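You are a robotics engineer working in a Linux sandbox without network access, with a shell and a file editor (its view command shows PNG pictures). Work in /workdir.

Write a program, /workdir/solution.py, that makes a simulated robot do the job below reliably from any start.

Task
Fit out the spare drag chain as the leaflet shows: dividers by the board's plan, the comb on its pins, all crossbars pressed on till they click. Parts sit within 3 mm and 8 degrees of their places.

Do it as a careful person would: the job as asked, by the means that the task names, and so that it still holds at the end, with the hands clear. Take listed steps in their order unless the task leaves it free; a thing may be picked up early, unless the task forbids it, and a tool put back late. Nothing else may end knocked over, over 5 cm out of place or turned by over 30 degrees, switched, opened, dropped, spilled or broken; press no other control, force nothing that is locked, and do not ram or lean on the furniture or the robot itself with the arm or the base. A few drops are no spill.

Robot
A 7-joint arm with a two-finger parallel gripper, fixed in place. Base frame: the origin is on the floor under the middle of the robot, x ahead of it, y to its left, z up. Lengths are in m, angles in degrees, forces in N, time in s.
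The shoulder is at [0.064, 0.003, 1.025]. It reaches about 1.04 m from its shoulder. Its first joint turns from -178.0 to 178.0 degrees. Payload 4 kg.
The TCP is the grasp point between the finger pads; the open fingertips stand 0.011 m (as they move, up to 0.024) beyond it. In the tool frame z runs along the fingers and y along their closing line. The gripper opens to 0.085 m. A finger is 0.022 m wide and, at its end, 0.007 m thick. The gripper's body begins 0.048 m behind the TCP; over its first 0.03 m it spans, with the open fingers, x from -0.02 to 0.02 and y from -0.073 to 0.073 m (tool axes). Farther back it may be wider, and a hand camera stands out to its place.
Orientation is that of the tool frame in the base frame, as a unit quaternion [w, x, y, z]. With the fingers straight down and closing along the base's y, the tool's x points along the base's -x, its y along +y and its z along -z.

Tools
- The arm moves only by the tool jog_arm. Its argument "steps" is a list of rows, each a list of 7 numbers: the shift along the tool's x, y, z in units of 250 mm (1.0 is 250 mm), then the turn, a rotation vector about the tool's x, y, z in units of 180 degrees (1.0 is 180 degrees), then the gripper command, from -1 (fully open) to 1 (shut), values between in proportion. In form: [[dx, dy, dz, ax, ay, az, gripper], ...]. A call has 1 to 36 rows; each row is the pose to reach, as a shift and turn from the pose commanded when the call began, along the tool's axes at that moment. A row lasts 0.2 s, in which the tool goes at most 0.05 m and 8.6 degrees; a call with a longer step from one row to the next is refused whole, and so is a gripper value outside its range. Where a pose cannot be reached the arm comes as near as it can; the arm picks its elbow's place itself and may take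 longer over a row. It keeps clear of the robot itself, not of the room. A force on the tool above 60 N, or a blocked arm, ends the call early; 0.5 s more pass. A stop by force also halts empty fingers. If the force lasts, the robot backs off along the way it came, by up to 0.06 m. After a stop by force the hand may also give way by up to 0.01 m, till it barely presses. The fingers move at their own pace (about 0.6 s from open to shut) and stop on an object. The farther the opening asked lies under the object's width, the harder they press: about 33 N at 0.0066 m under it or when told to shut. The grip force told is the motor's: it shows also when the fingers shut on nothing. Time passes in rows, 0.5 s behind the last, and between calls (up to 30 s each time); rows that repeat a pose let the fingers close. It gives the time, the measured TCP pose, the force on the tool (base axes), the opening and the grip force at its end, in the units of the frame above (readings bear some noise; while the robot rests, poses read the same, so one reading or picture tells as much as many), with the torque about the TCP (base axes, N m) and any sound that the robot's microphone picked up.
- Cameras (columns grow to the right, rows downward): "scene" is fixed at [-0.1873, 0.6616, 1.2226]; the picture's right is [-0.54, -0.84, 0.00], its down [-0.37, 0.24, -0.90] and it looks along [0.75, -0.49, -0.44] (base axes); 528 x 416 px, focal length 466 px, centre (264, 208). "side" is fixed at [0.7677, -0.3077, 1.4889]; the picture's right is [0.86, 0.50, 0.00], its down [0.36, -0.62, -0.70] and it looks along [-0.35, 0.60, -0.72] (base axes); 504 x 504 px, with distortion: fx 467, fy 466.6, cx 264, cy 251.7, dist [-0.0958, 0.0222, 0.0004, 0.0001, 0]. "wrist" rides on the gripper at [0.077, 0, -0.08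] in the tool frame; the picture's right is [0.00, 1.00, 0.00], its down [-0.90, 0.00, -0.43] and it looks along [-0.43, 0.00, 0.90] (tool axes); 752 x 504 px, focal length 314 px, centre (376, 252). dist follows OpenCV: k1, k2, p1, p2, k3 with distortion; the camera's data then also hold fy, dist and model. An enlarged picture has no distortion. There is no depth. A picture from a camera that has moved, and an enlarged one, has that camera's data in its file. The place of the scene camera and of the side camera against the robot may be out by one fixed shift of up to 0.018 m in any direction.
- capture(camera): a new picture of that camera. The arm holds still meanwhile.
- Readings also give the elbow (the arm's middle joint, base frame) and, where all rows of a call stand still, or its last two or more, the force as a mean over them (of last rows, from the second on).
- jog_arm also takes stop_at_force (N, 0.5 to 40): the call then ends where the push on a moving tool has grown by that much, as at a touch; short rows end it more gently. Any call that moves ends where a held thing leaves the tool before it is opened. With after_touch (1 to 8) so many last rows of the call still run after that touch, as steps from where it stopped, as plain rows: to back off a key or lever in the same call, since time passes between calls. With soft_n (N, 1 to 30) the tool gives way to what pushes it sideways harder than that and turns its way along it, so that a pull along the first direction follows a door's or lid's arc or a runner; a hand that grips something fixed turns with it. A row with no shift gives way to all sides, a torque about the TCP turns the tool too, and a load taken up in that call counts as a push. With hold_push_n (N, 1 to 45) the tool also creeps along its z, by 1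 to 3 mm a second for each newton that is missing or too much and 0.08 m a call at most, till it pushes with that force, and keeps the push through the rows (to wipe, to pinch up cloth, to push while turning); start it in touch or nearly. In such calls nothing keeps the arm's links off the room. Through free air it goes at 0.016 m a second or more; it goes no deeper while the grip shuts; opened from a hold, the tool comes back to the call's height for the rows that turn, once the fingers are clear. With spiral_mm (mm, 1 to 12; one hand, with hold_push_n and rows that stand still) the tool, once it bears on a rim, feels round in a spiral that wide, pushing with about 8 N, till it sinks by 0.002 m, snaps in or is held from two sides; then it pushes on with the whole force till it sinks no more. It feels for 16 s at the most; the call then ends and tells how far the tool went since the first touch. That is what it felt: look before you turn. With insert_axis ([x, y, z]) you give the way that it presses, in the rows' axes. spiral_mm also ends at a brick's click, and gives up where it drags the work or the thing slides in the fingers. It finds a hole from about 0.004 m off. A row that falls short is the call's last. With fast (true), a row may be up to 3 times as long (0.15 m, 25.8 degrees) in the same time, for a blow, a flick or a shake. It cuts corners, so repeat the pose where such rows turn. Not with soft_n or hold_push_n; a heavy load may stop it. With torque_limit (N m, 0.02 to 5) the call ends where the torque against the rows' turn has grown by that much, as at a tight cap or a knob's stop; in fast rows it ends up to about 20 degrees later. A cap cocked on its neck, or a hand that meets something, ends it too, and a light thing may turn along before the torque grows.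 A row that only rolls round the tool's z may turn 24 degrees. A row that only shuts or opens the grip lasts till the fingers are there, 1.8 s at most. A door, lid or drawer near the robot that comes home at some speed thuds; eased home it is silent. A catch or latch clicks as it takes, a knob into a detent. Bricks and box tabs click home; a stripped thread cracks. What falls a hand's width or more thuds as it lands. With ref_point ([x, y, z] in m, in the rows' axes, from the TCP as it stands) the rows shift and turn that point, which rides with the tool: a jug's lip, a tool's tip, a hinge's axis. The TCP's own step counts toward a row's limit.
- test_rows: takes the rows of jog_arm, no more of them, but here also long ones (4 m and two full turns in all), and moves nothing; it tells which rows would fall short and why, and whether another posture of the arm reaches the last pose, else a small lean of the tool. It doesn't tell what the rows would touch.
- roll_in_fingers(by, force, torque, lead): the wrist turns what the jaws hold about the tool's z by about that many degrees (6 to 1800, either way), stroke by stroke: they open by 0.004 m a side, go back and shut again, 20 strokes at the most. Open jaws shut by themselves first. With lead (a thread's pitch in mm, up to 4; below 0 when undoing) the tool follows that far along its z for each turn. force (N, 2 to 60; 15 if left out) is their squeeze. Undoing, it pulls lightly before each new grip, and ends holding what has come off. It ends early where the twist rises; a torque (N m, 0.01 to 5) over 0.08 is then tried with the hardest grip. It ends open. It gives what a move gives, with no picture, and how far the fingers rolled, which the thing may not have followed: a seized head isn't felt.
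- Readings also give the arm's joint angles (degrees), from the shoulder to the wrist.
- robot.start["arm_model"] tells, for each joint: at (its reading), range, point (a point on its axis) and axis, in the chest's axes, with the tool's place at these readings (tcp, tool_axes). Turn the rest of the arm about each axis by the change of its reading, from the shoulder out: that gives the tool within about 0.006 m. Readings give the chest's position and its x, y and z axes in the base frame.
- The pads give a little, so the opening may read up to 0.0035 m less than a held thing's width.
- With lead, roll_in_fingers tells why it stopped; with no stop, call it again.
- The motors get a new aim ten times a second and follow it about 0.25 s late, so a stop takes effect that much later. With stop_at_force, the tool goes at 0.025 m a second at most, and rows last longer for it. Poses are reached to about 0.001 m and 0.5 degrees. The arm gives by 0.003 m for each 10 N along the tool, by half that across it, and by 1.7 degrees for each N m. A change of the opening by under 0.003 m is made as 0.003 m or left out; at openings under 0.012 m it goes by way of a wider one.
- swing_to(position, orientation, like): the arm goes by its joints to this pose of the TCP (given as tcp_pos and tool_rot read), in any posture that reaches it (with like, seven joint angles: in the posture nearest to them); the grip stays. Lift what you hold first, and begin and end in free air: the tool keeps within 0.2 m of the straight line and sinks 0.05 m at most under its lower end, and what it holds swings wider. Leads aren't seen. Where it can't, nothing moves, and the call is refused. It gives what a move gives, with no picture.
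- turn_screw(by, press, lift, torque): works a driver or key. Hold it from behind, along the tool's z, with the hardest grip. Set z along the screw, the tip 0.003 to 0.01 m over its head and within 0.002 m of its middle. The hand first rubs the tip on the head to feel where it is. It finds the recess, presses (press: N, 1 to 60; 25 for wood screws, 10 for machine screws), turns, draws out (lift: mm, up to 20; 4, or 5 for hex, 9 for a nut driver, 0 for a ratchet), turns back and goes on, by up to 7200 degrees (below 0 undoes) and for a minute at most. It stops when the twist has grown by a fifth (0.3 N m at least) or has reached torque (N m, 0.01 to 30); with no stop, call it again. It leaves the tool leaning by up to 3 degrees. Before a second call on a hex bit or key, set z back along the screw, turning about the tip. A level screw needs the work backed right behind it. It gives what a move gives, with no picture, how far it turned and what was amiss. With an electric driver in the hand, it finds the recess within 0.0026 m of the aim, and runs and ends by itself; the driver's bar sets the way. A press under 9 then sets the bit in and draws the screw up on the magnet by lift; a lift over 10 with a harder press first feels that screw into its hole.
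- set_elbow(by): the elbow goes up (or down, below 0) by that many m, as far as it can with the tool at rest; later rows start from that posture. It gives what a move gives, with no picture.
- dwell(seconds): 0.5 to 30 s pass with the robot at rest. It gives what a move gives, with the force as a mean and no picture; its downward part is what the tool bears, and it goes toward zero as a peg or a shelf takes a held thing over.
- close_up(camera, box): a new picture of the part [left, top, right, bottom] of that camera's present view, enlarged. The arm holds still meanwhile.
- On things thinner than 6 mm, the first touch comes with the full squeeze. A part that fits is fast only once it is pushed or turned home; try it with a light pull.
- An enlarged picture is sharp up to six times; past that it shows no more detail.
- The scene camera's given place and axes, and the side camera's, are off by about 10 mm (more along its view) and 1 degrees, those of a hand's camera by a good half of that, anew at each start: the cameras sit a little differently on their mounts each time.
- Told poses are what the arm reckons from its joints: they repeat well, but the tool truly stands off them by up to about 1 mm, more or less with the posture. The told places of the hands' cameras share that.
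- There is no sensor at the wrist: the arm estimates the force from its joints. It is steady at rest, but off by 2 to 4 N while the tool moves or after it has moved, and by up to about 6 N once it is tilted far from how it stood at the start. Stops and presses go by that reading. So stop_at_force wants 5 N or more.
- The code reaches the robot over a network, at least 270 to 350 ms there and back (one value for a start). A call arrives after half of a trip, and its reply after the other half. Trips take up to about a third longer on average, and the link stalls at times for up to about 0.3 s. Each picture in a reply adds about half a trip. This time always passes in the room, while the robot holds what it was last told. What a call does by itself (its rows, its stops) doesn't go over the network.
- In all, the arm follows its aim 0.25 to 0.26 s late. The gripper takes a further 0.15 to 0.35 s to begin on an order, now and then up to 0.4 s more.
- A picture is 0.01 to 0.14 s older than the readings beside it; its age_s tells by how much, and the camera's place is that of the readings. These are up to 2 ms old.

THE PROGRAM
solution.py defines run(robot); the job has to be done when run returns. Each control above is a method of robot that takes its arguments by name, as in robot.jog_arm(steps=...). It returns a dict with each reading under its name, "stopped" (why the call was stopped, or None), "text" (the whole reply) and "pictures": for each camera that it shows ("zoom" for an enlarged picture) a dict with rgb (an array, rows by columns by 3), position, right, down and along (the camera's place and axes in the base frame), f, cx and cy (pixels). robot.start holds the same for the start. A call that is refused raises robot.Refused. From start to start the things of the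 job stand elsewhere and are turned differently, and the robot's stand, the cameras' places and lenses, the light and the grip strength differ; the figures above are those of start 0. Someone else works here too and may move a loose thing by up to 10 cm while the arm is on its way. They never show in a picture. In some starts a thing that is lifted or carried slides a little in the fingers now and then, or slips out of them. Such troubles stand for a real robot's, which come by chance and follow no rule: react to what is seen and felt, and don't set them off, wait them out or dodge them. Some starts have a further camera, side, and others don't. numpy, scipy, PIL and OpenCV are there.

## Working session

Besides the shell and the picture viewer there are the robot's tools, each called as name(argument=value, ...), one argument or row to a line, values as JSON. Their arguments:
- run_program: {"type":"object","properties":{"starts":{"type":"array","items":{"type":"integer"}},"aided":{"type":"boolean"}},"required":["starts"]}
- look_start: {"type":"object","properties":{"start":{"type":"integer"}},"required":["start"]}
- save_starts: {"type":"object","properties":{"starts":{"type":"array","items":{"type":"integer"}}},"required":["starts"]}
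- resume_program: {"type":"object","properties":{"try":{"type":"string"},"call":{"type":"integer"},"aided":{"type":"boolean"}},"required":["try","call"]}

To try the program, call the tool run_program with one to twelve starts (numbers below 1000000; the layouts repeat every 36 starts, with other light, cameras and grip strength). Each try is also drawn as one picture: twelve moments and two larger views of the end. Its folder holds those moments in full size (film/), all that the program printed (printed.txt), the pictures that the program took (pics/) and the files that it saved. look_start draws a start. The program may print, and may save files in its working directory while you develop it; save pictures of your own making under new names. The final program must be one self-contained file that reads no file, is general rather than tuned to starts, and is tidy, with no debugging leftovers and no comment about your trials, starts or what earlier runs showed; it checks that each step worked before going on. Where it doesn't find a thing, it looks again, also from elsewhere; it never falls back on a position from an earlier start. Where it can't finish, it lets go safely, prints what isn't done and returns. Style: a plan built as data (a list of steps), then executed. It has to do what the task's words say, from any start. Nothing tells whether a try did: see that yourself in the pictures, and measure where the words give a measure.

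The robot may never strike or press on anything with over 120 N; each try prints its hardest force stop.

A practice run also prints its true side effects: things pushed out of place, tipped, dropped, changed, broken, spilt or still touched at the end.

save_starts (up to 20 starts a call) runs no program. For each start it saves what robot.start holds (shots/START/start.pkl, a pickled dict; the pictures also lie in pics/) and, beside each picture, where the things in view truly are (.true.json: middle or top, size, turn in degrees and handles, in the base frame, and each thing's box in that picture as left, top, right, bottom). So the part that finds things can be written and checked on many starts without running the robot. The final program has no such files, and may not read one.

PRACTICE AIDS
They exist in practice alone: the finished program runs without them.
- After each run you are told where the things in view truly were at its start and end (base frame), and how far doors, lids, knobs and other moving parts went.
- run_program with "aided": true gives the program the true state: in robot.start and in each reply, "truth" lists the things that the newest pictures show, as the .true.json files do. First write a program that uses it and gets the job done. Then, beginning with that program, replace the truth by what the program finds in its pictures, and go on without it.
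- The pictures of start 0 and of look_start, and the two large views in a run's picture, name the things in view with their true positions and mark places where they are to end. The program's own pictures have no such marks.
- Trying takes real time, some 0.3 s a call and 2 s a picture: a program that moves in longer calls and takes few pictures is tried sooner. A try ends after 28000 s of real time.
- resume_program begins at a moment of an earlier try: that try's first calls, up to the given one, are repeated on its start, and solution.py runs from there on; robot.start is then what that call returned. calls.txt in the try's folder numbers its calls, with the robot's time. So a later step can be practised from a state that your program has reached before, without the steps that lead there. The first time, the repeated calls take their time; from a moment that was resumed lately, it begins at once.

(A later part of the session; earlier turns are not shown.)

```bash
cd /workdir; cat src/a_head* src/b_model* src/c_view* src/d_kit*
```

```text
"""Fit out the spare drag chain: dividers by the board's plan, the comb, then the crossbars.

Lengths are in mm and angles in degrees; metres appear only in calls to the robot.
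The kit frame has its origin in the middle of the board's top, u (x) along the chain from
link 1 to link 6, v (y) from the plan label toward the leaflet, and z up.
"""
from contextlib import suppress
from dataclasses import dataclass, field, replace
from functools import lru_cache
from itertools import product

import cv2
import numpy as np
from scipy.ndimage import gaussian_filter1d, map_coordinates
from scipy.optimize import least_squares
from scipy.spatial.transform import Rotation


class Trouble(Exception):
    """A step did not work out."""


# ---------------------------------------------------------------- geometry

UP = np.array([0.0, 0.0, 1.0])
DOWN = np.diag([1.0, -1.0, -1.0])       # fingers down, hand camera on the +x side


def vec(*values):
    return np.array(values, float)


def turn(axis, angle):
    return Rotation.from_euler(axis, angle, degrees=True).as_matrix()


def spin(rotvec):
    return Rotation.from_rotvec(rotvec, degrees=True).as_matrix()


def rotvec_of(R):
    return Rotation.from_matrix(R).as_rotvec(degrees=True)


def wrap(angle):
    return (angle + 180.0) % 360.0 - 180.0


def azimuth(v):
    return float(np.degrees(np.arctan2(v[1], v[0])))


def angle_between(a, b):
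    return float(np.degrees(np.arctan2(np.linalg.norm(np.cross(a, b)), np.dot(a, b))))


def turn_onto(a, b):
    """The rotation vector of the least turn that takes direction a onto direction b."""
    axis = np.cross(a, b)
    return axis / (np.linalg.norm(axis) + 1e-12) * angle_between(a, b)


def unit(v):
    return v / np.linalg.norm(v, axis=-1, keepdims=True)


def corners(xs, ys, zs):
    return np.array(list(product(xs, ys, zs)), float)


class Pose:
    """A rigid transform; `a @ b` chains two, `a(points)` maps points."""

    def __init__(self, p=(0, 0, 0), R=np.eye(3)):
        self.p, self.R = np.array(p, float), np.array(R, float)

    def __matmul__(self, other):
        return Pose(self(other.p), self.R @ other.R)

    def __call__(self, points):
        return np.asarray(points, float) @ self.R.T + self.p

    def inv(self):
        return Pose(-self.R.T @ self.p, self.R.T)

    def shifted(self, by):
        return Pose(self.p + by, self.R)

    def nudged(self, x):
        """Moved by x[:3] and turned by x[3:], both in its own axes."""
        return self @ Pose(x[:3], spin(x[3:6]))


def misalignment(a, b):
    return float(np.linalg.norm(rotvec_of(a.R.T @ b.R)))


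def lean_of(tool):
    return angle_between(tool.R[:, 2], -UP)


class Solids:
    """A set of boxes, each given by its pose and its half sizes."""

    def __init__(self, boxes):
        self.boxes = list(boxes)
        self.p = np.reshape([pose.p for pose, _ in self.boxes], (-1, 1, 3))
        self.R = np.reshape([pose.R for pose, _ in self.boxes], (-1, 3, 3))
        self.half = np.reshape([half for _, half in self.boxes], (-1, 1, 3))

    @classmethod
    def spanning(cls, spans):
        """From rows of (x from, x to, y from, y to, z from, z to)."""
        spans = np.reshape(spans, (-1, 3, 2))
        return cls((Pose(span.mean(1)), np.ptp(span, axis=1) / 2) for span in spans)

    def __add__(self, other):
        return Solids(self.boxes + other.boxes)

    def grown(self, by):
        return Solids((pose, half + by) for pose, half in self.boxes)

    def at(self, frame):
        return Solids((frame @ pose, half) for pose, half in self.boxes)

    def gap(self, points):
        """The least distance of the points from the boxes, below 0 inside of one."""
        local = self.R.transpose(0, 2, 1) @ points.T - (self.p @ self.R).transpose(0, 2, 1)
        return float((np.abs(local) - self.half.transpose(0, 2, 1)).max(1).min(initial=np.inf))

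    def hide(self, points, eye):
        """For each point, whether a box lies between it and the eye."""
        start, ray = (points - self.p) @ self.R, (eye - points) @ self.R + 1e-9
        a, b = (-self.half - start) / ray, (self.half - start) / ray
        enter, leave = np.minimum(a, b).max(-1), np.maximum(a, b).min(-1)
        return np.any((enter < leave) & (leave > 0.01) & (enter < 1), axis=0)

    def surface(self, step):
        """Points all over the boxes' faces."""
        points = []
        for pose, half in self.boxes:
            grid = corners(*(np.linspace(-h, h, int(2 * h / step) + 2) for h in half))
            points.append(pose(grid[np.isclose(np.abs(grid), half).any(1)]))
        return np.concatenate(points)


# ---------------------------------------------------------------- the kit's dimensions

BENCH_HEIGHT = 750.0                     # where the search for the board begins
BENCH_Z = -9.0                           # bench top in the kit frame
BOARD = (-310.0, 310.0, -150.0, 150.0)   # rectangles are (u from, u to, v from, v to)
SURROUNDINGS = (-420.0, 480.0, -240.0, 270.0)
LABEL, LABEL_Z = (-60.0, 140.0, -117.6, -42.6), 1.0
NAME_TAG = (-75.0, 75.0, -144.2, -128.2)
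CELLS = list(product(range(6), range(2)))       # of the plan: (link, near or far slot)
CELL = (12.3, 6.65)
CELL_U = [-40.0 + 32.0 * k for k in range(6)]
CELL_V = [-89.1, -69.7]
PLATE, PLATE_Z = (-165.0, 165.0, -15.0, 95.0), 12.0
CHAIN, CHAIN_Z = (-131.0, 131.0, 2.0, 78.0), 52.0
CHAIN_V = 40.0
LINK_U = [43.65 * (k - 2.5) for k in range(6)]
SLOT_V = [CHAIN_V - 11.0, CHAIN_V + 11.0]
FLOOR_Z = 20.5
NOTCH_Z = 46.2
PIN_U = -149.0
HOLDERS = list(product((-215.0, -265.0), (90.0, 5.0, -80.0)))
HOLDER_Z = 7.0
LEVELS = (BENCH_Z, 0.0, PLATE_Z, FLOOR_Z, CHAIN_Z)    # on which a loose part can lie


def cell_rect(link, row):
    u, v = CELL_U[link], CELL_V[row]
    return u - CELL[0], u + CELL[0], v - CELL[1], v + CELL[1]


def kit_solids():
    lugs = [CHAIN[0]] + [u + side for u in LINK_U for side in (-8.5, 8.5)] + [CHAIN[1]]
    spans = [(-900, 900, -400, 500, -90, BENCH_Z), (*BOARD, -20, 0), (*PLATE, 0, PLATE_Z),
             (-161, 161, 6, 74, 0, 16), (*CHAIN, 0, FLOOR_Z)]
    for wall in ((2, 8), (72, 78)):
        spans += [(*CHAIN[:2], *wall, 0, NOTCH_Z)]
        spans += [(*lug, *wall, 0, CHAIN_Z) for lug in zip(lugs[::2], lugs[1::2])]
    spans += [(PIN_U - 2.5, PIN_U + 2.5, v - 2.5, v + 2.5, 0, 32) for v in (CHAIN_V - 18, CHAIN_V + 18)]
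    spans += [(u - 15.5, u + 15.5, v - 5.5, v + 5.5, -5, HOLDER_Z) for u, v in HOLDERS]
    return Solids.spanning(spans)


KIT_SOLIDS = kit_solids()
YELLOWISH = Solids.spanning([(*cell_rect(*cell), 0, LABEL_Z) for cell in CELLS])

# The leaflet is a card that leans back behind the board; its frame lies in its lower edge.
LEAFLET_SLOPE = turn('x', 62)
LEAFLET_ROOM = Solids.spanning([(-225, 225, -5, 315, -150, 15)])
ANY_LEAFLET_ROOM = Solids.spanning([(-380, 380, -5, 315, -200, 0)]).at(Pose((0, 155, BENCH_Z), LEAFLET_SLOPE))

# How things look in the blue channel: a ground shade, then rectangles with theirs.
KIT_PATTERN = (125, [(PLATE, 140), (CHAIN, 45), (LABEL, 200), (NAME_TAG, 180)]
               + [(cell_rect(*cell), 55) for cell in CELLS])
LEAFLET_PATTERN = (
    200,
    [(drawing, 100) for drawing in (
        (-193, 68, 282, 299), (-190, -150, 190, 215), (-150, -108, 180, 206), (-66, -2, 158, 210), (1, 50, 170, 222),
        (50, 99, 158, 212), (100, 162, 167, 219), (103, 195, 133, 141), (-140, -102, 25, 75), (-92, -55, 55, 78),
        (-55, -15, 46, 72), (8, 50, 68, 94), (50, 92, 59, 86), (105, 196, 54, 86))]
    + [((u, u + 10, v, v + 21), 80) for u, v in ((-197, 253), (-96, 253), (2, 253), (101, 253), (-197, 121), (-97, 121))]
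    + [(part, 35) for part in (
        (-26, -3, 253, 273), (72, 95, 253, 273), (171, 194, 253, 273), (-58, -42, 190, 216), (30, 45, 205, 219),
        (53, 68, 188, 201), (141, 156, 191, 216), (-120, -111, 118, 142), (-157, -145, 53, 91))])


# ---------------------------------------------------------------- the parts

def contrast(a, b):
    return (a - b) / (a + b + 12)


@dataclass(eq=False)
class Kind:
    """A kind of part. Its frame lies in its middle, x along its length and z up as it is fitted."""
    name: str
    half: np.ndarray        # half sizes
    pieces: list            # the corners of the convex pieces that make it up
    tint: object            # of (red, green, blue), the board being grey: above 0 for its colour
    stances: list           # the turns in which it can lie
    ways: list              # the turns that leave it as it was
    grip_z: float           # the height at which it is gripped
    short_by: tuple         # how far short of a quarter turn it may be let go and still fall onto its next face

    def solid(self, pose):
        return Solids([(pose, self.half)])

    def height(self, R):
        """How high its middle stands over its lowest point."""
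        return float(np.abs(R[2]) @ self.half)


HALF_TURN, FLIP = Pose(R=turn('z', 180)), Pose(R=turn('x', 180))
DIVIDER = Kind(
    'divider', vec(12, 2, 15.5),
    [np.vstack([corners((-x, x), (-y, y), (-z, z))
                for x, y, z in ((12, 1.3, 14.7), (11.3, 2, 14.7), (10.7, 2, 15.3), (10.7, 1.3, 16))])],
    lambda r, g, b: np.minimum(contrast(g, b) - 0.22, 0.22 - np.abs(contrast(r, g) - 0.02)),
    [np.eye(3), turn('x', 90), turn('y', 90)], [Pose(), HALF_TURN, FLIP, FLIP @ HALF_TURN], 0.0, ())
COMB = Kind(
    'comb', vec(27, 8, 13),
    [corners((-27, 27), (-8, 8), (-13, -1))]
    + [corners((x - 2, x + 2), (-8, 8), (-13, 13)) for x in (-25, -11, 0, 11, 25)],
    lambda r, g, b: np.min([contrast(r, b) - 0.24, 1.2 * contrast(r, g) - 0.5 * contrast(g, b) - 0.05,
                            contrast(g, b) - 0.25 * contrast(r, g)], 0),
    [turn('x', roll) for roll in (0, 90, -90, 180)], [Pose(), HALF_TURN], -2.0, (0, 15))
CROSSBAR = Kind(
    'crossbar', vec(38, 8, 5),
    [np.vstack([corners((-x, x), (-y, y), (z,)) for x, y, z in ((37.7, 7.7, -4.5), (38.2, 8, 5.8))])],
    lambda r, g, b: np.minimum(contrast(b, r) - 0.13, 1.6 * contrast(b, g) - 0.13),
    [turn('x', roll) for roll in (0, 90)], [Pose(), HALF_TURN], -1.0, (0, 15, 25))


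@dataclass(eq=False)
class Part:
    kind: Kind
    pose: Pose
    stray: bool = False     # whether it has been dropped or moved
    laid_out: bool = False  # whether it stands upright in a place that was chosen for it
    moves: int = 0          # since it was last a stray
    failures: int = 0
    misses: list = field(default_factory=list)      # tool poses at which a grasp failed


def solids_of(parts):
    return Solids((part.pose, part.kind.half) for part in parts)


@dataclass(eq=False)
class Seat:
    """A place for a part in the kit frame; it sinks `depth` into it, or is merely laid down."""
    kind: Kind
    pose: Pose
    depth: float = 0.0


ACROSS = turn('z', 90)
HOLDER_SEATS = [Seat(DIVIDER, Pose((u, v, 15.8)), HOLDER_Z) for u, v in HOLDERS]
SLOT_SEATS = {(link, row): Seat(DIVIDER, Pose((LINK_U[link], SLOT_V[row], 29.7)), 6.1) for link, row in CELLS}
COMB_SEAT = Seat(COMB, Pose((PIN_U, CHAIN_V, 29.0), ACROSS), 16.0)
NOTCH_SEATS = [Seat(CROSSBAR, Pose((u, CHAIN_V, 52.9), ACROSS), 4.2) for u in LINK_U]


# ---------------------------------------------------------------- pictures

class View:
    """One picture with its camera; `mount` corrects the camera's told place, `gains` its colour cast."""

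    def __init__(self, picture, mount=Pose(), hand=Solids([]), gains=1.0):
        axes = np.column_stack([picture['right'], picture['down'], picture['along']])
        self.told = Pose(1000 * np.array(picture['position']), Rotation.from_matrix(axes).as_matrix())
        self.camera = self.told @ mount
        self.rgb = np.asarray(picture['rgb'], np.float32)
        self.f = float(picture['f'])
        self.centre = vec(picture['cx'], picture['cy']) - 0.5
        self.size = vec(self.rgb.shape[1], self.rgb.shape[0])
        self.hand, self.gains = hand, gains
        self.tints = {}

    def tint(self, kind):
        if kind not in self.tints:
            self.tints[kind] = kind.tint(*cv2.GaussianBlur(self.rgb * self.gains, (0, 0), 0.8).transpose(2, 0, 1))
        return self.tints[kind]

    def scale(self, points):
        """The mm that a pixel covers at these points."""
        return (points - self.camera.p) @ self.camera.R[:, 2] / self.f

    def past_hand(self):
        """1 for the pixels that the hand leaves free, else 0."""
        free = np.ones(self.rgb.shape[:2], np.float32)
        for pose, half in self.hand.boxes:
            pixels = np.clip(self.project(pose(corners(*zip(-half, half)))), -1e5, 1e5)
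            cv2.fillConvexPoly(free, cv2.convexHull(pixels.astype(np.int32)), 0)
        return free

    def project(self, points):
        q = (points - self.camera.p) @ self.camera.R
        return self.centre + self.f * q[..., :2] / np.maximum(q[..., 2:], 1.0)

    def inside(self, pixels, margin=2.0):
        return np.all((pixels >= margin) & (pixels <= self.size - 1 - margin), axis=-1)

    def from_above(self, image, frame, rect, z, cell):
        """The image redrawn on a level grid of the frame: rows along v, columns along u."""
        u, v = np.meshgrid(np.arange(rect[0], rect[1], cell), np.arange(rect[2], rect[3], cell))
        pixels = self.project(frame(np.stack([u, v, np.full_like(u, z)], -1))).astype(np.float32)
        pixels = np.clip(pixels, -10, self.size.astype(np.float32) + 10)
        drawn = cv2.remap(image, pixels[..., 0], pixels[..., 1], cv2.INTER_LINEAR)
        return drawn, self.inside(pixels, 0.0)


def sample(image, pixels):
    return map_coordinates(image, [pixels[..., 1], pixels[..., 0]], order=1, mode='nearest')


# ---------------------------------------------------------------- finding the board

def draw_pattern(pattern, rect, cell):
    """The rect of a pattern as a picture with pixels of this size."""
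    ground, patches = pattern
    u, v = np.meshgrid(*((np.arange(4 * len(np.arange(low, high, cell))) - 1.5) * cell / 4 + low
                         for low, high in (rect[:2], rect[2:])))
    drawing = np.full(u.shape, ground, np.float32)
    for (u0, u1, v0, v1), shade in patches:
        drawing[(u >= u0) & (u < u1) & (v >= v0) & (v < v1)] = shade
    return cv2.resize(drawing, None, fx=0.25, fy=0.25, interpolation=cv2.INTER_AREA)


def fine_detail(image, cell):
    """Local contrast alone: large light and dark areas and the exposure drop out."""
    image = np.sqrt(image + 5)
    detail = image - cv2.GaussianBlur(image, (0, 0), 10.0 / cell)
    return detail / np.sqrt(cv2.GaussianBlur(detail ** 2, (0, 0), 20.0 / cell) + 0.5)


def match_pattern(view, pattern, rect, frames, reach, cell):
    """Slide the pattern's rect by up to `reach` (u, v) about each frame; gives the best score and frame."""
    reach = cell * np.round(np.array(reach) / cell)
    wide = np.array(rect) + np.repeat(reach, 2) * (-1, 1, -1, 1)
    drawing = fine_detail(draw_pattern(pattern, rect, cell), cell)
    blue = cv2.GaussianBlur(view.rgb[..., 2], (0, 0), 0.8)
    best = (-1.0, frames[0])
    for frame in frames:
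        drawn, seen = view.from_above(blue, frame, wide, LABEL_Z, cell)
        drawn[~seen] = blue.mean()
        grain = np.indices(drawn.shape).sum(0) % 2 * 0.2        # keeps blank areas from scoring
        scores = cv2.matchTemplate(fine_detail(drawn, cell) + grain.astype(np.float32), drawing, cv2.TM_CCOEFF_NORMED)
        _, score, _, at = cv2.minMaxLoc(scores)
        if score > best[0]:
            best = (score, frame @ Pose((*(np.array(at) * cell - reach), 0)))
    return best


def spot_kit(view, near, reach):
    """Search a picture for the board at any turn; gives the score and the rough kit frame."""
    rect = (-90, 155, -150, 30)
    frames = [Pose(near, turn('z', yaw)) for yaw in range(0, 360, 5)]
    _, frame = match_pattern(view, KIT_PATTERN, rect, frames, (reach, reach), 5.0)
    frames = [frame @ Pose(R=turn('z', yaw)) for yaw in range(-4, 5)]
    return match_pattern(view, KIT_PATTERN, rect, frames, (12, 12), 2.5)


def spot_leaflet(view, kit):
    """Search a picture for the leaflet behind the board; gives the score and its frame."""
    frames = [kit @ Pose((0, v, BENCH_Z), turn('z', yaw) @ LEAFLET_SLOPE)
              for v, yaw in product(range(150, 360, 5), range(-30, 31, 3))]
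    return match_pattern(view, LEAFLET_PATTERN, (-204, 204, 8, 284), frames, (200, 0), 4.0)


def label_edges():
    """Points on the printed edges of the labels, and the directions from light to dark there."""
    points, normals = [], []
    rects = [(LABEL, 1), (NAME_TAG, 1)] + [(cell_rect(*cell), -1) for cell in CELLS]
    for (u0, u1, v0, v1), sign in rects:
        for u in np.linspace(u0 + 3, u1 - 3, int((u1 - u0) / 6)):
            points += [(u, v0, LABEL_Z), (u, v1, LABEL_Z)]
            normals += [(0, -sign, 0), (0, sign, 0)]
        for v in np.linspace(v0 + 3, v1 - 3, int((v1 - v0) / 4)):
            points += [(u0, v, LABEL_Z), (u1, v, LABEL_Z)]
            normals += [(-sign, 0, 0), (sign, 0, 0)]
    return np.array(points, float), np.array(normals, float)


def measure_edges(view, kit, reach):
    """Find the labels' edges near where the kit frame puts them.

    Gives kit points, the pixels at which they are seen and the directions across them."""
    points, normals = label_edges()
    offsets = np.linspace(-reach, reach, 31)
    along = np.cross(normals, UP)
    grid = (points[:, None, None] + offsets[:, None, None] * normals[:, None, None]
            + np.linspace(-1.5, 1.5, 5)[:, None] * along[:, None, None])
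    pixels = view.project(kit(grid))
    profile = sample(cv2.GaussianBlur(view.rgb[..., 2], (0, 0), 0.8), pixels).mean(2)
    drop = np.maximum(profile[:, :-2] - profile[:, 2:], 0)
    weight = np.maximum(drop - 0.6 * drop.max(1, keepdims=True), 0) + 1e-9
    offset = weight @ offsets[1:-1] / weight.sum(1)
    spread = np.sqrt((weight * (offsets[1:-1] - offset[:, None]) ** 2).sum(1) / weight.sum(1))
    light, dark = profile[:, :8].mean(1), profile[:, -8:].mean(1)
    good = (view.inside(pixels).all((1, 2)) & (light > 1.1 * dark) & (light > 0.4 * np.percentile(light, 90))
            & (np.abs(offset) < 0.75 * reach) & (spread < 0.35 * reach))
    found = points[good] + offset[good, None] * normals[good]
    seen = view.project(kit(found))
    tangent = view.project(kit(found + along[good])) - seen
    across = tangent[:, ::-1] * (1, -1) / np.linalg.norm(tangent, axis=1, keepdims=True)
    return points[good], seen, across


def fit_labels(views, guesses, mount):
    """Fit the kit frame and the camera's mount to the labels in these views.

    Each view has its own first guess of the frame. Gives the frame, the mount and, for each
    view, the share of the label's edge points that agree."""
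    kit, start = guesses[0], mount
    prior = vec(8, 8, 8, 1, 1, 1)

    def state(x):
        return guesses[0] @ Pose(x[:3], turn('z', x[3])), start.nudged(x[4:] * prior)

    def misfits(x, edges):
        kit, mount = state(x)
        out = []
        for view, (points, seen, across) in zip(views, edges):
            view.camera = view.told @ mount
            out.append(((view.project(kit(points)) - seen) * across).sum(1) * view.scale(kit(points)))
        return out

    x = np.zeros(10)
    for stage, reach in enumerate((3.5, 2.5, 2.0)):
        edges = [measure_edges(view, kit if stage else guess, reach) for view, guess in zip(views, guesses)]
        x = least_squares(lambda x: np.concatenate(misfits(x, edges) + [0.01 * x[:4], 0.3 * x[4:]]),
                          x, loss='soft_l1', f_scale=0.3).x
        kit, mount = state(x)
        errors = misfits(x, edges)
    total = len(label_edges()[0])
    return kit, mount, [np.sum(np.abs(e) < 0.8) / total for e in errors]


def white_balance(views, kit):
    """The gains that turn the board's top grey."""
    drawn = [view.from_above(view.rgb, kit, (-160, 260, -145, -25), 0, 4.0) for view in views]
    colours = np.vstack([image[seen] for image, seen in drawn])
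    colours = colours[(colours.min(1) > 50) & (colours.max(1) < 245)]
    return np.median(colours.mean(1, keepdims=True) / colours, axis=0).astype(np.float32)


def read_cells(views, kit):
    """The plan's cells: True for yellow, False for dark, None where a part hides the cell."""
    cells = {}
    for cell in CELLS:
        u0, u1, v0, v1 = cell_rect(*cell)
        points = kit(corners(np.linspace(u0 + 2, u1 - 2, 12), np.linspace(v0 + 2, v1 - 2, 6), (LABEL_Z,)))
        yellow = dark = 0
        for view in views:
            pixels = view.project(points)
            bare = view.inside(pixels) & (sample(view.past_hand(), pixels) > 0.99)
            for kind in (COMB, CROSSBAR):
                bare &= sample(cv2.dilate(view.tint(kind), np.ones((5, 5))), pixels) < 0
            tinted = sample(view.tint(DIVIDER), pixels) > 0
            yellow, dark = yellow + np.sum(bare & tinted), dark + np.sum(bare & ~tinted)
        cells[cell] = yellow > dark if abs(yellow - dark) > 15 + 0.4 * (yellow + dark) else None
    return cells


def marked_cells(cells):
    """The cells that take a divider, or None if hidden ones leave that open: there is one for each holder."""
    yellow = [cell for cell in CELLS if cells[cell]]
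    possible = [cell for cell in CELLS if cells[cell] is None or cells[cell]]
    if len(yellow) in (len(HOLDERS), len(possible)):
        return yellow
    return possible if len(possible) == len(HOLDERS) else None
```

```bash
cd /workdir; cat src/e_parts* src/f_hand* src/g_arm*
```

```text
# ---------------------------------------------------------------- finding the parts

@dataclass
class Clutter:
    """What spoils a part's outline: solids in front of it, and things of its own colour anywhere in line."""
    solids: Solids
    twins: Solids

    def spoil(self, points, view):
        eye = view.camera.p
        return (self.solids + view.hand).hide(points, eye) | self.twins.hide(3 * points - 2 * eye, eye)


def outline(kind, pose, view):
    """Points on the part's outline in this view, in its own frame, and the outward directions there."""
    points, normals, hulls = [], [], []
    scale = view.scale(pose.p)
    for piece in kind.pieces:
        pixels = view.project(pose(piece))
        order = cv2.convexHull(pixels.astype(np.float32), returnPoints=False).ravel()
        sides = pixels[np.roll(order, -1)] - pixels[order]
        outward = unit(sides[:, ::-1] * (1, -1))
        hulls.append((pixels[order], outward))
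        for a, b, side, normal in zip(piece[order], piece[np.roll(order, -1)], sides, outward):
            count = int(np.linalg.norm(side) * scale / 1.3)
            points += [a + (b - a) * (k + 0.5) / count for k in range(count)]
            normals += [normal] * count
    points, normals = np.reshape(points, (-1, 3)), np.reshape(normals, (-1, 2))
    beside = view.project(pose(points)) + normals * 0.5 / scale
    free = np.all([((beside[:, None] - start) * outward).sum(2).max(1) > 0 for start, outward in hulls], 0)
    return points[free], normals[free]


def match_outline(kind, pose, view, clutter, reach):
    """For the outline points in sight: the points, their directions, the nearest pixels at which
    the part's colour ends, and whether there is one within reach."""
    points, normals = outline(kind, pose, view)
    pixels = view.project(pose(points))
    inset = pose(points * (1 - 0.5 / kind.half))
    seen = view.inside(pixels) & ~clutter.spoil(inset, view)
    points, normals, pixels = points[seen], normals[seen], pixels[seen]
    offsets = np.linspace(-1, 1, 41) * max(reach / view.scale(pose.p), 2.0)
    profile = sample(view.tint(kind), pixels[:, None] + offsets[:, None] * normals[:, None])
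    before, after = profile[:, :-1], profile[:, 1:]
    crossing = offsets[:-1] + (offsets[1] - offsets[0]) * before / np.maximum(before - after, 1e-9)
    crossing[(before <= 0) | (after > 0)] = 1e6
    nearest = crossing[np.arange(len(points)), np.abs(crossing).argmin(1)]
    return points, normals, pixels + nearest[:, None] * normals, nearest < 1e6


def agreement(kind, pose, views, clutter):
    """The share of the outline in sight that the pictures bear out, from 0 to 1."""
    merit, count = 0.0, 0
    for view in views:
        points, _, edge, _ = match_outline(kind, pose, view, clutter, 2.0)
        scale = view.scale(pose.p)
        error = np.linalg.norm(edge - view.project(pose(points)), axis=1) * scale
        merit += np.exp(-0.5 * (error / (0.4 + 0.6 * scale)) ** 2).sum()
        count += len(points)
    return merit / max(count, 15)


def fit_pose(kind, guess, views, clutter, slack=(8, 8, 8, 12, 12, 12), reaches=(8, 6, 4, 3, 2, 1.2)):
    """Draw the part's outline onto its colour's edges; `slack` is the guess's likely error in its own
    axes. Gives the pose and its agreement."""
    x, slack = np.zeros(6), vec(*slack)
    for reach in reaches:
        matches = []
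        for view in views:
            points, normals, edge, found = match_outline(kind, guess.nudged(x), view, clutter, reach)
            matches.append((view, points[found], normals[found], edge[found]))

        def misfits(x):
            pose = guess.nudged(x)
            return np.concatenate([((view.project(pose(points)) - edge) * normals).sum(1) * view.scale(pose.p)
                                   for view, points, normals, edge in matches])

        for _ in range(4):
            error = misfits(x)
            slope = np.column_stack([misfits(x + step) - error for step in 0.01 * np.eye(6)]) / 0.01
            weighted = slope.T / (1 + (error / (0.25 * reach)) ** 2) / (0.4 * reach) ** 2
            x = x - np.linalg.solve(weighted @ slope + np.diag(slack ** -2), weighted @ error + x / slack ** 2)
    pose = guess.nudged(x)
    return pose, agreement(kind, pose, views, clutter)


def footprint(half, yaw, cell):
    """A filter that answers with 1 to a patch of these half sizes standing alone."""
    steps = np.arange(-int(np.hypot(*half) / cell) - 3, int(np.hypot(*half) / cell) + 4) * cell
    beyond = (np.abs(np.stack(np.meshgrid(steps, steps), -1) @ turn('z', yaw)[:2, :2]) - half).max(-1)
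    core, rim = beyond < 0.1, (beyond > 2.0) & (beyond < 6.0)
    return (core / core.sum() - 0.7 * rim / rim.sum()).astype(np.float32)


def spot_parts(kind, views, kit, rect, cell=2.0):
    """Places in the rect at which all views show a patch like this kind of part.

    Gives, the likeliest place first, a list of rough poses for each: one for each stance."""
    layers = [np.dstack([(view.tint(kind) > 0).astype(np.float32), view.past_hand()]) for view in views]
    maps = []
    for stance in kind.stances:
        half, best = np.abs(stance[:2]) @ kind.half, None
        for z in np.array(LEVELS) + kind.height(stance):
            drawn = np.array([view.from_above(layer, kit, rect, z, cell)[0] for view, layer in zip(views, layers)])
            seen = drawn[..., 1] > 0.99
            patch = np.where(seen, drawn[..., 0], 1).min(0) * np.choose(np.minimum(seen.sum(0), 2), (0, 0.8, 1))
            for yaw in range(0, 180, 12):
                score = cv2.filter2D(patch.astype(np.float32), -1, footprint(half, yaw, cell)) - z / 1000
                found = np.stack(np.broadcast_arrays(score, z, yaw))
                best = found if best is None else np.where(score > best[0], found, best)
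        maps.append(best)
    maps = np.array(maps)
    u, v = np.meshgrid(np.arange(rect[0], rect[1], cell), np.arange(rect[2], rect[3], cell))
    places = []
    while maps[:, 0].max() > 0.4 and len(places) < 16:
        stance, row, column = np.unravel_index(maps[:, 0].argmax(), maps[:, 0].shape)
        offsets = np.stack([u - u[row, column], v - v[row, column]], -1) @ turn('z', maps[stance, 2, row, column])[:2, :2]
        near = np.all(np.abs(offsets) < np.abs(kind.stances[stance][:2]) @ kind.half * (1.3, 1) + 6, axis=-1)
        poses = []
        for R, (score, z, yaw) in zip(kind.stances, maps):
            at = np.unravel_index(np.where(near, score, -9).argmax(), score.shape)
            poses.append(kit @ Pose((u[at], v[at], z[at]), turn('z', yaw[at]) @ R))
        places.append(poses)
        maps[:, 0, near] = 0
    return places


def best_fit(kind, guesses, views, clutter):
    """The best of the fits from these guesses, and its agreement."""
    fits = [fit_pose(kind, guess, views, clutter) for guess in guesses]
    return max(fits, key=lambda fit: fit[1])


def levelled(kind, pose):
    """The pose set level, if its tilt is no more than the pictures can be out by; they tell heights least well."""
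    axis = pose.R[:, np.abs(pose.R[2]).argmax()]
    level = Pose(pose.p, spin(turn_onto(axis, np.sign(axis[2]) * UP)) @ pose.R)
    tips = corners(*zip(-kind.half, kind.half))
    return level if np.linalg.norm((level(tips) - pose(tips)) * (1, 1, 0.5), axis=1).max() < 1.25 else pose


def is_solid(kind, pose, views):
    """Whether the colour fills the middle too, as that of two printed cells does not."""
    middles = [(view, view.project(pose.p)[None]) for view in views]
    return any(view.inside(pixel)[0] and sample(view.tint(kind), pixel)[0] > 0 for view, pixel in middles)


def is_claimed(pose, parts, views):
    """Whether one of these parts already accounts for the patch of colour at this pose."""
    return any(solids_of(parts).hide((2 * pose.p - view.camera.p)[None], view.camera.p)[0]
               for view in views if view.inside(view.project(pose.p)))


def ribs_seen(pose, views):
    """How clearly the views show ribs on a crossbar's face, were it lying so; about 1 for a bare face."""
    height = CROSSBAR.half[2]
    ribbed, plain = [], []
    for view, end in product(views, (1, -1)):
        grid = corners(end * np.arange(8, 34, 0.15), np.linspace(-4, 4, 25), (height,)).reshape(-1, 25, 3)
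        pixels = view.project(pose(grid))
        if view.inside(pixels).all() and angle_between(view.camera.p - pose.p, pose.R[:, 2]) < 65:
            profile = np.log(sample(view.rgb.sum(2), pixels).mean(1) + 10)
            dips = (gaussian_filter1d(profile, 5) - gaussian_filter1d(profile, 1)) ** 2
            ribbed.append(dips[-70:-5].mean())
            plain.append(dips[5:70].mean())
    return np.sqrt(np.sum(ribbed) / np.sum(plain)) if ribbed else None


# ---------------------------------------------------------------- the hand

FULL_OPENING = 85.0
PAD = corners(np.arange(-10.5, 11), (0,), np.arange(-25.5, 0))      # a point for each mm2, from the fingertip
HAND_BODY = Solids.spanning([
    (-24, 24, -77, 77, -90, -44), (-42, 42, -42, 42, -160, -66), (-61, -38, -22, 22, -140, -84),
    (60, 106, -22, 22, -120, -69), (30, 86, -50, 50, -210, -86), (-55, 55, -55, 55, -340, -150)]).surface(14.0)


def tip_reach(opening):
    """How far the fingertips stand beyond the TCP; they swing on 57 mm links."""
    return 23.7 - 0.91 * (57.15 - np.sqrt(57.15 ** 2 - (opening / 2 - 5) ** 2))


def fingers(narrow, wide):
    """The room that the fingers take up between two openings: tips, shafts, links and knuckles."""
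    tip, spans = tip_reach(narrow), []
    for half_width, thickness, z0, z1 in ((11, 7, tip - 6.5, tip), (11, 13.5, tip - 38, tip - 6.5),
                                          (15, 33, tip - 58, tip - 38), (19, 50 - 0.2 * wide, -70, tip - 58)):
        spans += [(-half_width, half_width, narrow / 2, wide / 2 + thickness, z0, z1),
                  (-half_width, half_width, -wide / 2 - thickness, -narrow / 2, z0, z1)]
    return Solids.spanning(spans)


@lru_cache(maxsize=None)
def finger_points(narrow, wide):
    boxes = fingers(narrow, wide).boxes
    return np.vstack([Solids(boxes[:4]).surface(4.0), Solids(boxes[4:]).surface(8.0)])


@dataclass
class Grasp:
    tool: Pose              # in the part's frame
    width: float
    opening: float          # on the way in

    @property
    def release(self):
        return self.width + 8.4

    def drawn_back(self, by):
        return replace(self, tool=self.tool @ Pose((0, 0, -by)))


def pad_area(kind, grasp):
    """The mm2 of the part's side that a pad covers."""
    pad = grasp.tool(PAD + tip_reach(grasp.width) * UP)
    return int(np.all(np.abs(pad) <= kind.half, axis=1).sum())


def frailty(kind, grasp):
    """The cost of a small hold."""
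    return min((100 / pad_area(kind, grasp)) ** 2, 10 + 200 / pad_area(kind, grasp))


def all_grasps(kind, skew=0, side=0):
    """The deepest grasps across each of the part's axes, from all round, each with its cost.

    They may be rolled about its length by `skew`, and moved off its middle to one side (1 or -1)."""
    for axis, sign, pitch, room in product((1, 0, 2), (1, -1), range(-180, 180, 5), (8.0, 4.5, 2.5)):
        y = sign * np.eye(3)[axis]
        z = spin(pitch * y) @ -np.eye(3)[1 if axis == 2 else 2]
        x, width = np.cross(y, z), 2 * kind.half[axis]
        place = (kind.grip_z * (axis != 2) * UP + (5.5 - tip_reach(width)) * z
                 + side * sign * (7.0 + 0.45 * np.abs(x) @ kind.half) * x)
        tool = Pose(R=turn('x', skew)) @ Pose(place, np.column_stack([x, y, z]))
        opening = round(2 * (np.abs(tool.R[:, 1]) @ kind.half + room))
        if opening <= FULL_OPENING:
            yield Grasp(tool, width, opening), (1.5, 0, 1 + 6 * (kind is DIVIDER))[axis] + 8 / room - 1


# ---------------------------------------------------------------- the arm

class Arm:
    """Moves in absolute poses, and knows what the arm can reach."""

    def __init__(self, robot):
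        self.robot = robot
        self.opening = FULL_OPENING
        self.clicks = 0
        self.read(robot.start)
        self.aim = self.tool
        model = robot.start['arm_model']
        joints = 1000 * np.array(model['point'])
        self.shoulder = vec(*joints[0][:2], joints[1][2]) + 1000 * np.array(robot.start['chest position'])
        self.upper_arm = np.linalg.norm(joints[3] - joints[1])
        self.forearm = np.linalg.norm(joints[5] - joints[3])
        self.hand = np.linalg.norm(1000 * np.array(model['tcp']) - joints[5])

    def read(self, reply):
        w, x, y, z = reply['tool_rot']
        self.tool = Pose(1000 * np.array(reply['tcp_pos']), Rotation.from_quat([x, y, z, w]).as_matrix())
        self.width = 1000 * reply['width']
        self.joints = reply['joint angles']
        self.force = np.array(reply['contact_force'], float)
        self.clicks += any(sound in str(reply.get('heard')) for sound in ('snap', 'click'))

    def bearing(self, point):
        return azimuth(point - self.shoulder)

    def heading(self, pose):
        """The side on which the hand camera stands; 0 is away from the robot."""
        level = pose.R[:, 0] + np.cross(UP, pose.R[:, 1])
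        return wrap(azimuth(level) - self.bearing(pose.p))

    def strain(self, pose):
        """0 for an easy pose, 1 and more for one at or past the arm's limits."""
        to_wrist = pose.p - self.hand * pose.R[:, 2] - self.shoulder
        span = np.linalg.norm(to_wrist)
        stretch = (span / (self.upper_arm + self.forearm) - 0.93) / 0.05
        if stretch >= 1:
            return stretch
        lift = np.arccos(np.clip((self.upper_arm ** 2 + span ** 2 - self.forearm ** 2)
                                 / (2 * self.upper_arm * span), -1, 1))
        side = unit(np.cross(to_wrist, UP))
        forearm = to_wrist - spin(np.degrees(lift) * side) @ to_wrist * self.upper_arm / span
        bend = angle_between(forearm, pose.R[:, 2]) * np.sign(np.cross(pose.R[:, 2], forearm) @ side)
        shoulder = angle_between(to_wrist, UP) - np.degrees(lift)
        return max(0.0, stretch, (330 - span) / 60, (25 - shoulder) / 15, (30 - bend) / 18, (bend - 100) / 12,
                   (abs(self.heading(pose)) - 120) / 35)

    def is_wound_up(self):
        """Whether the elbow has wandered far from its plain place, toward a joint's end stop."""
        return self.joints[1] < 0 or abs(self.joints[0] - self.bearing(self.tool.p)) > 85

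    def swing(self, goal):
        """Go by the joints into the plain elbow-up posture."""
        x, y, z, w = Rotation.from_matrix(goal.R).as_quat().tolist()
        like = [self.bearing(goal.p), 20.0, 0.0, 80.0, 0.0, 70.0, self.heading(goal)]
        self.read(self.robot.swing_to(position=(goal.p / 1000).tolist(), orientation=[w, x, y, z], like=like))
        self.aim = self.tool

    def path(self, start, goal, pace=45.0):
        """Poses for the rows from start to goal; the wrist never rolls through its end stop."""
        roll = self.heading(goal) - self.heading(start) + wrap(self.bearing(goal.p) - self.bearing(start.p))
        lean, last_lean = (turn_onto(-UP, end.R[:, 2]) for end in (start, goal))
        shift, tilt, upright = goal.p - start.p, last_lean - lean, spin(-lean) @ start.R
        count = int(max(np.linalg.norm(shift) / pace, (abs(roll) + np.linalg.norm(tilt)) / 8)) + 1
        return [Pose(start.p + t * shift, spin(lean + t * tilt) @ turn('z', t * roll) @ upright)
                for t in np.arange(1, count + 1) / count]

    def follow(self, poses, pushing=False, **options):
        """Run through the poses; False if the arm was stopped or fell short.

        In free air the measured pose then serves as the aim; while pushing, the two differ."""
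        grip = float(np.clip(1 - 2 * self.opening / FULL_OPENING, -1, 1))
        for first in range(0, len(poses), 30):
            chunk = poses[first:first + 30]
            steps = [self.aim.inv() @ pose for pose in chunk]
            rows = [[*(step.p / 250).tolist(), *(rotvec_of(step.R) / 180).tolist(), grip] for step in steps]
            reply = self.robot.jog_arm(steps=rows, **options)
            self.read(reply)
            if reply['stopped'] or 'out of reach' in reply['text']:
                self.aim = self.tool
                return False
            self.aim = chunk[-1]
        if not pushing:
            self.aim = self.tool
        return True

    def go(self, goal, pace=45.0, **options):
        return self.follow(self.path(self.aim, goal, pace) + [goal], **options)

    def settle_at(self, goal, pace=45.0, **options):
        """Go there and take out what is left of the error."""
        arrived = self.go(goal, pace, **options)
        for _ in range(2):
            if arrived and (np.linalg.norm(self.tool.p - goal.p) > 0.35 or misalignment(self.tool, goal) > 0.4):
                arrived = self.go(goal)
        return arrived

    def set_opening(self, opening):
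        """Open or shut the fingers, and wait till they stand still."""
        self.opening = opening
        for _ in range(3):
            before = self.width
            self.follow([self.aim] * 3)
            if abs(self.width - before) < 0.3 or abs(self.width - opening) < 1.5:
                break
```

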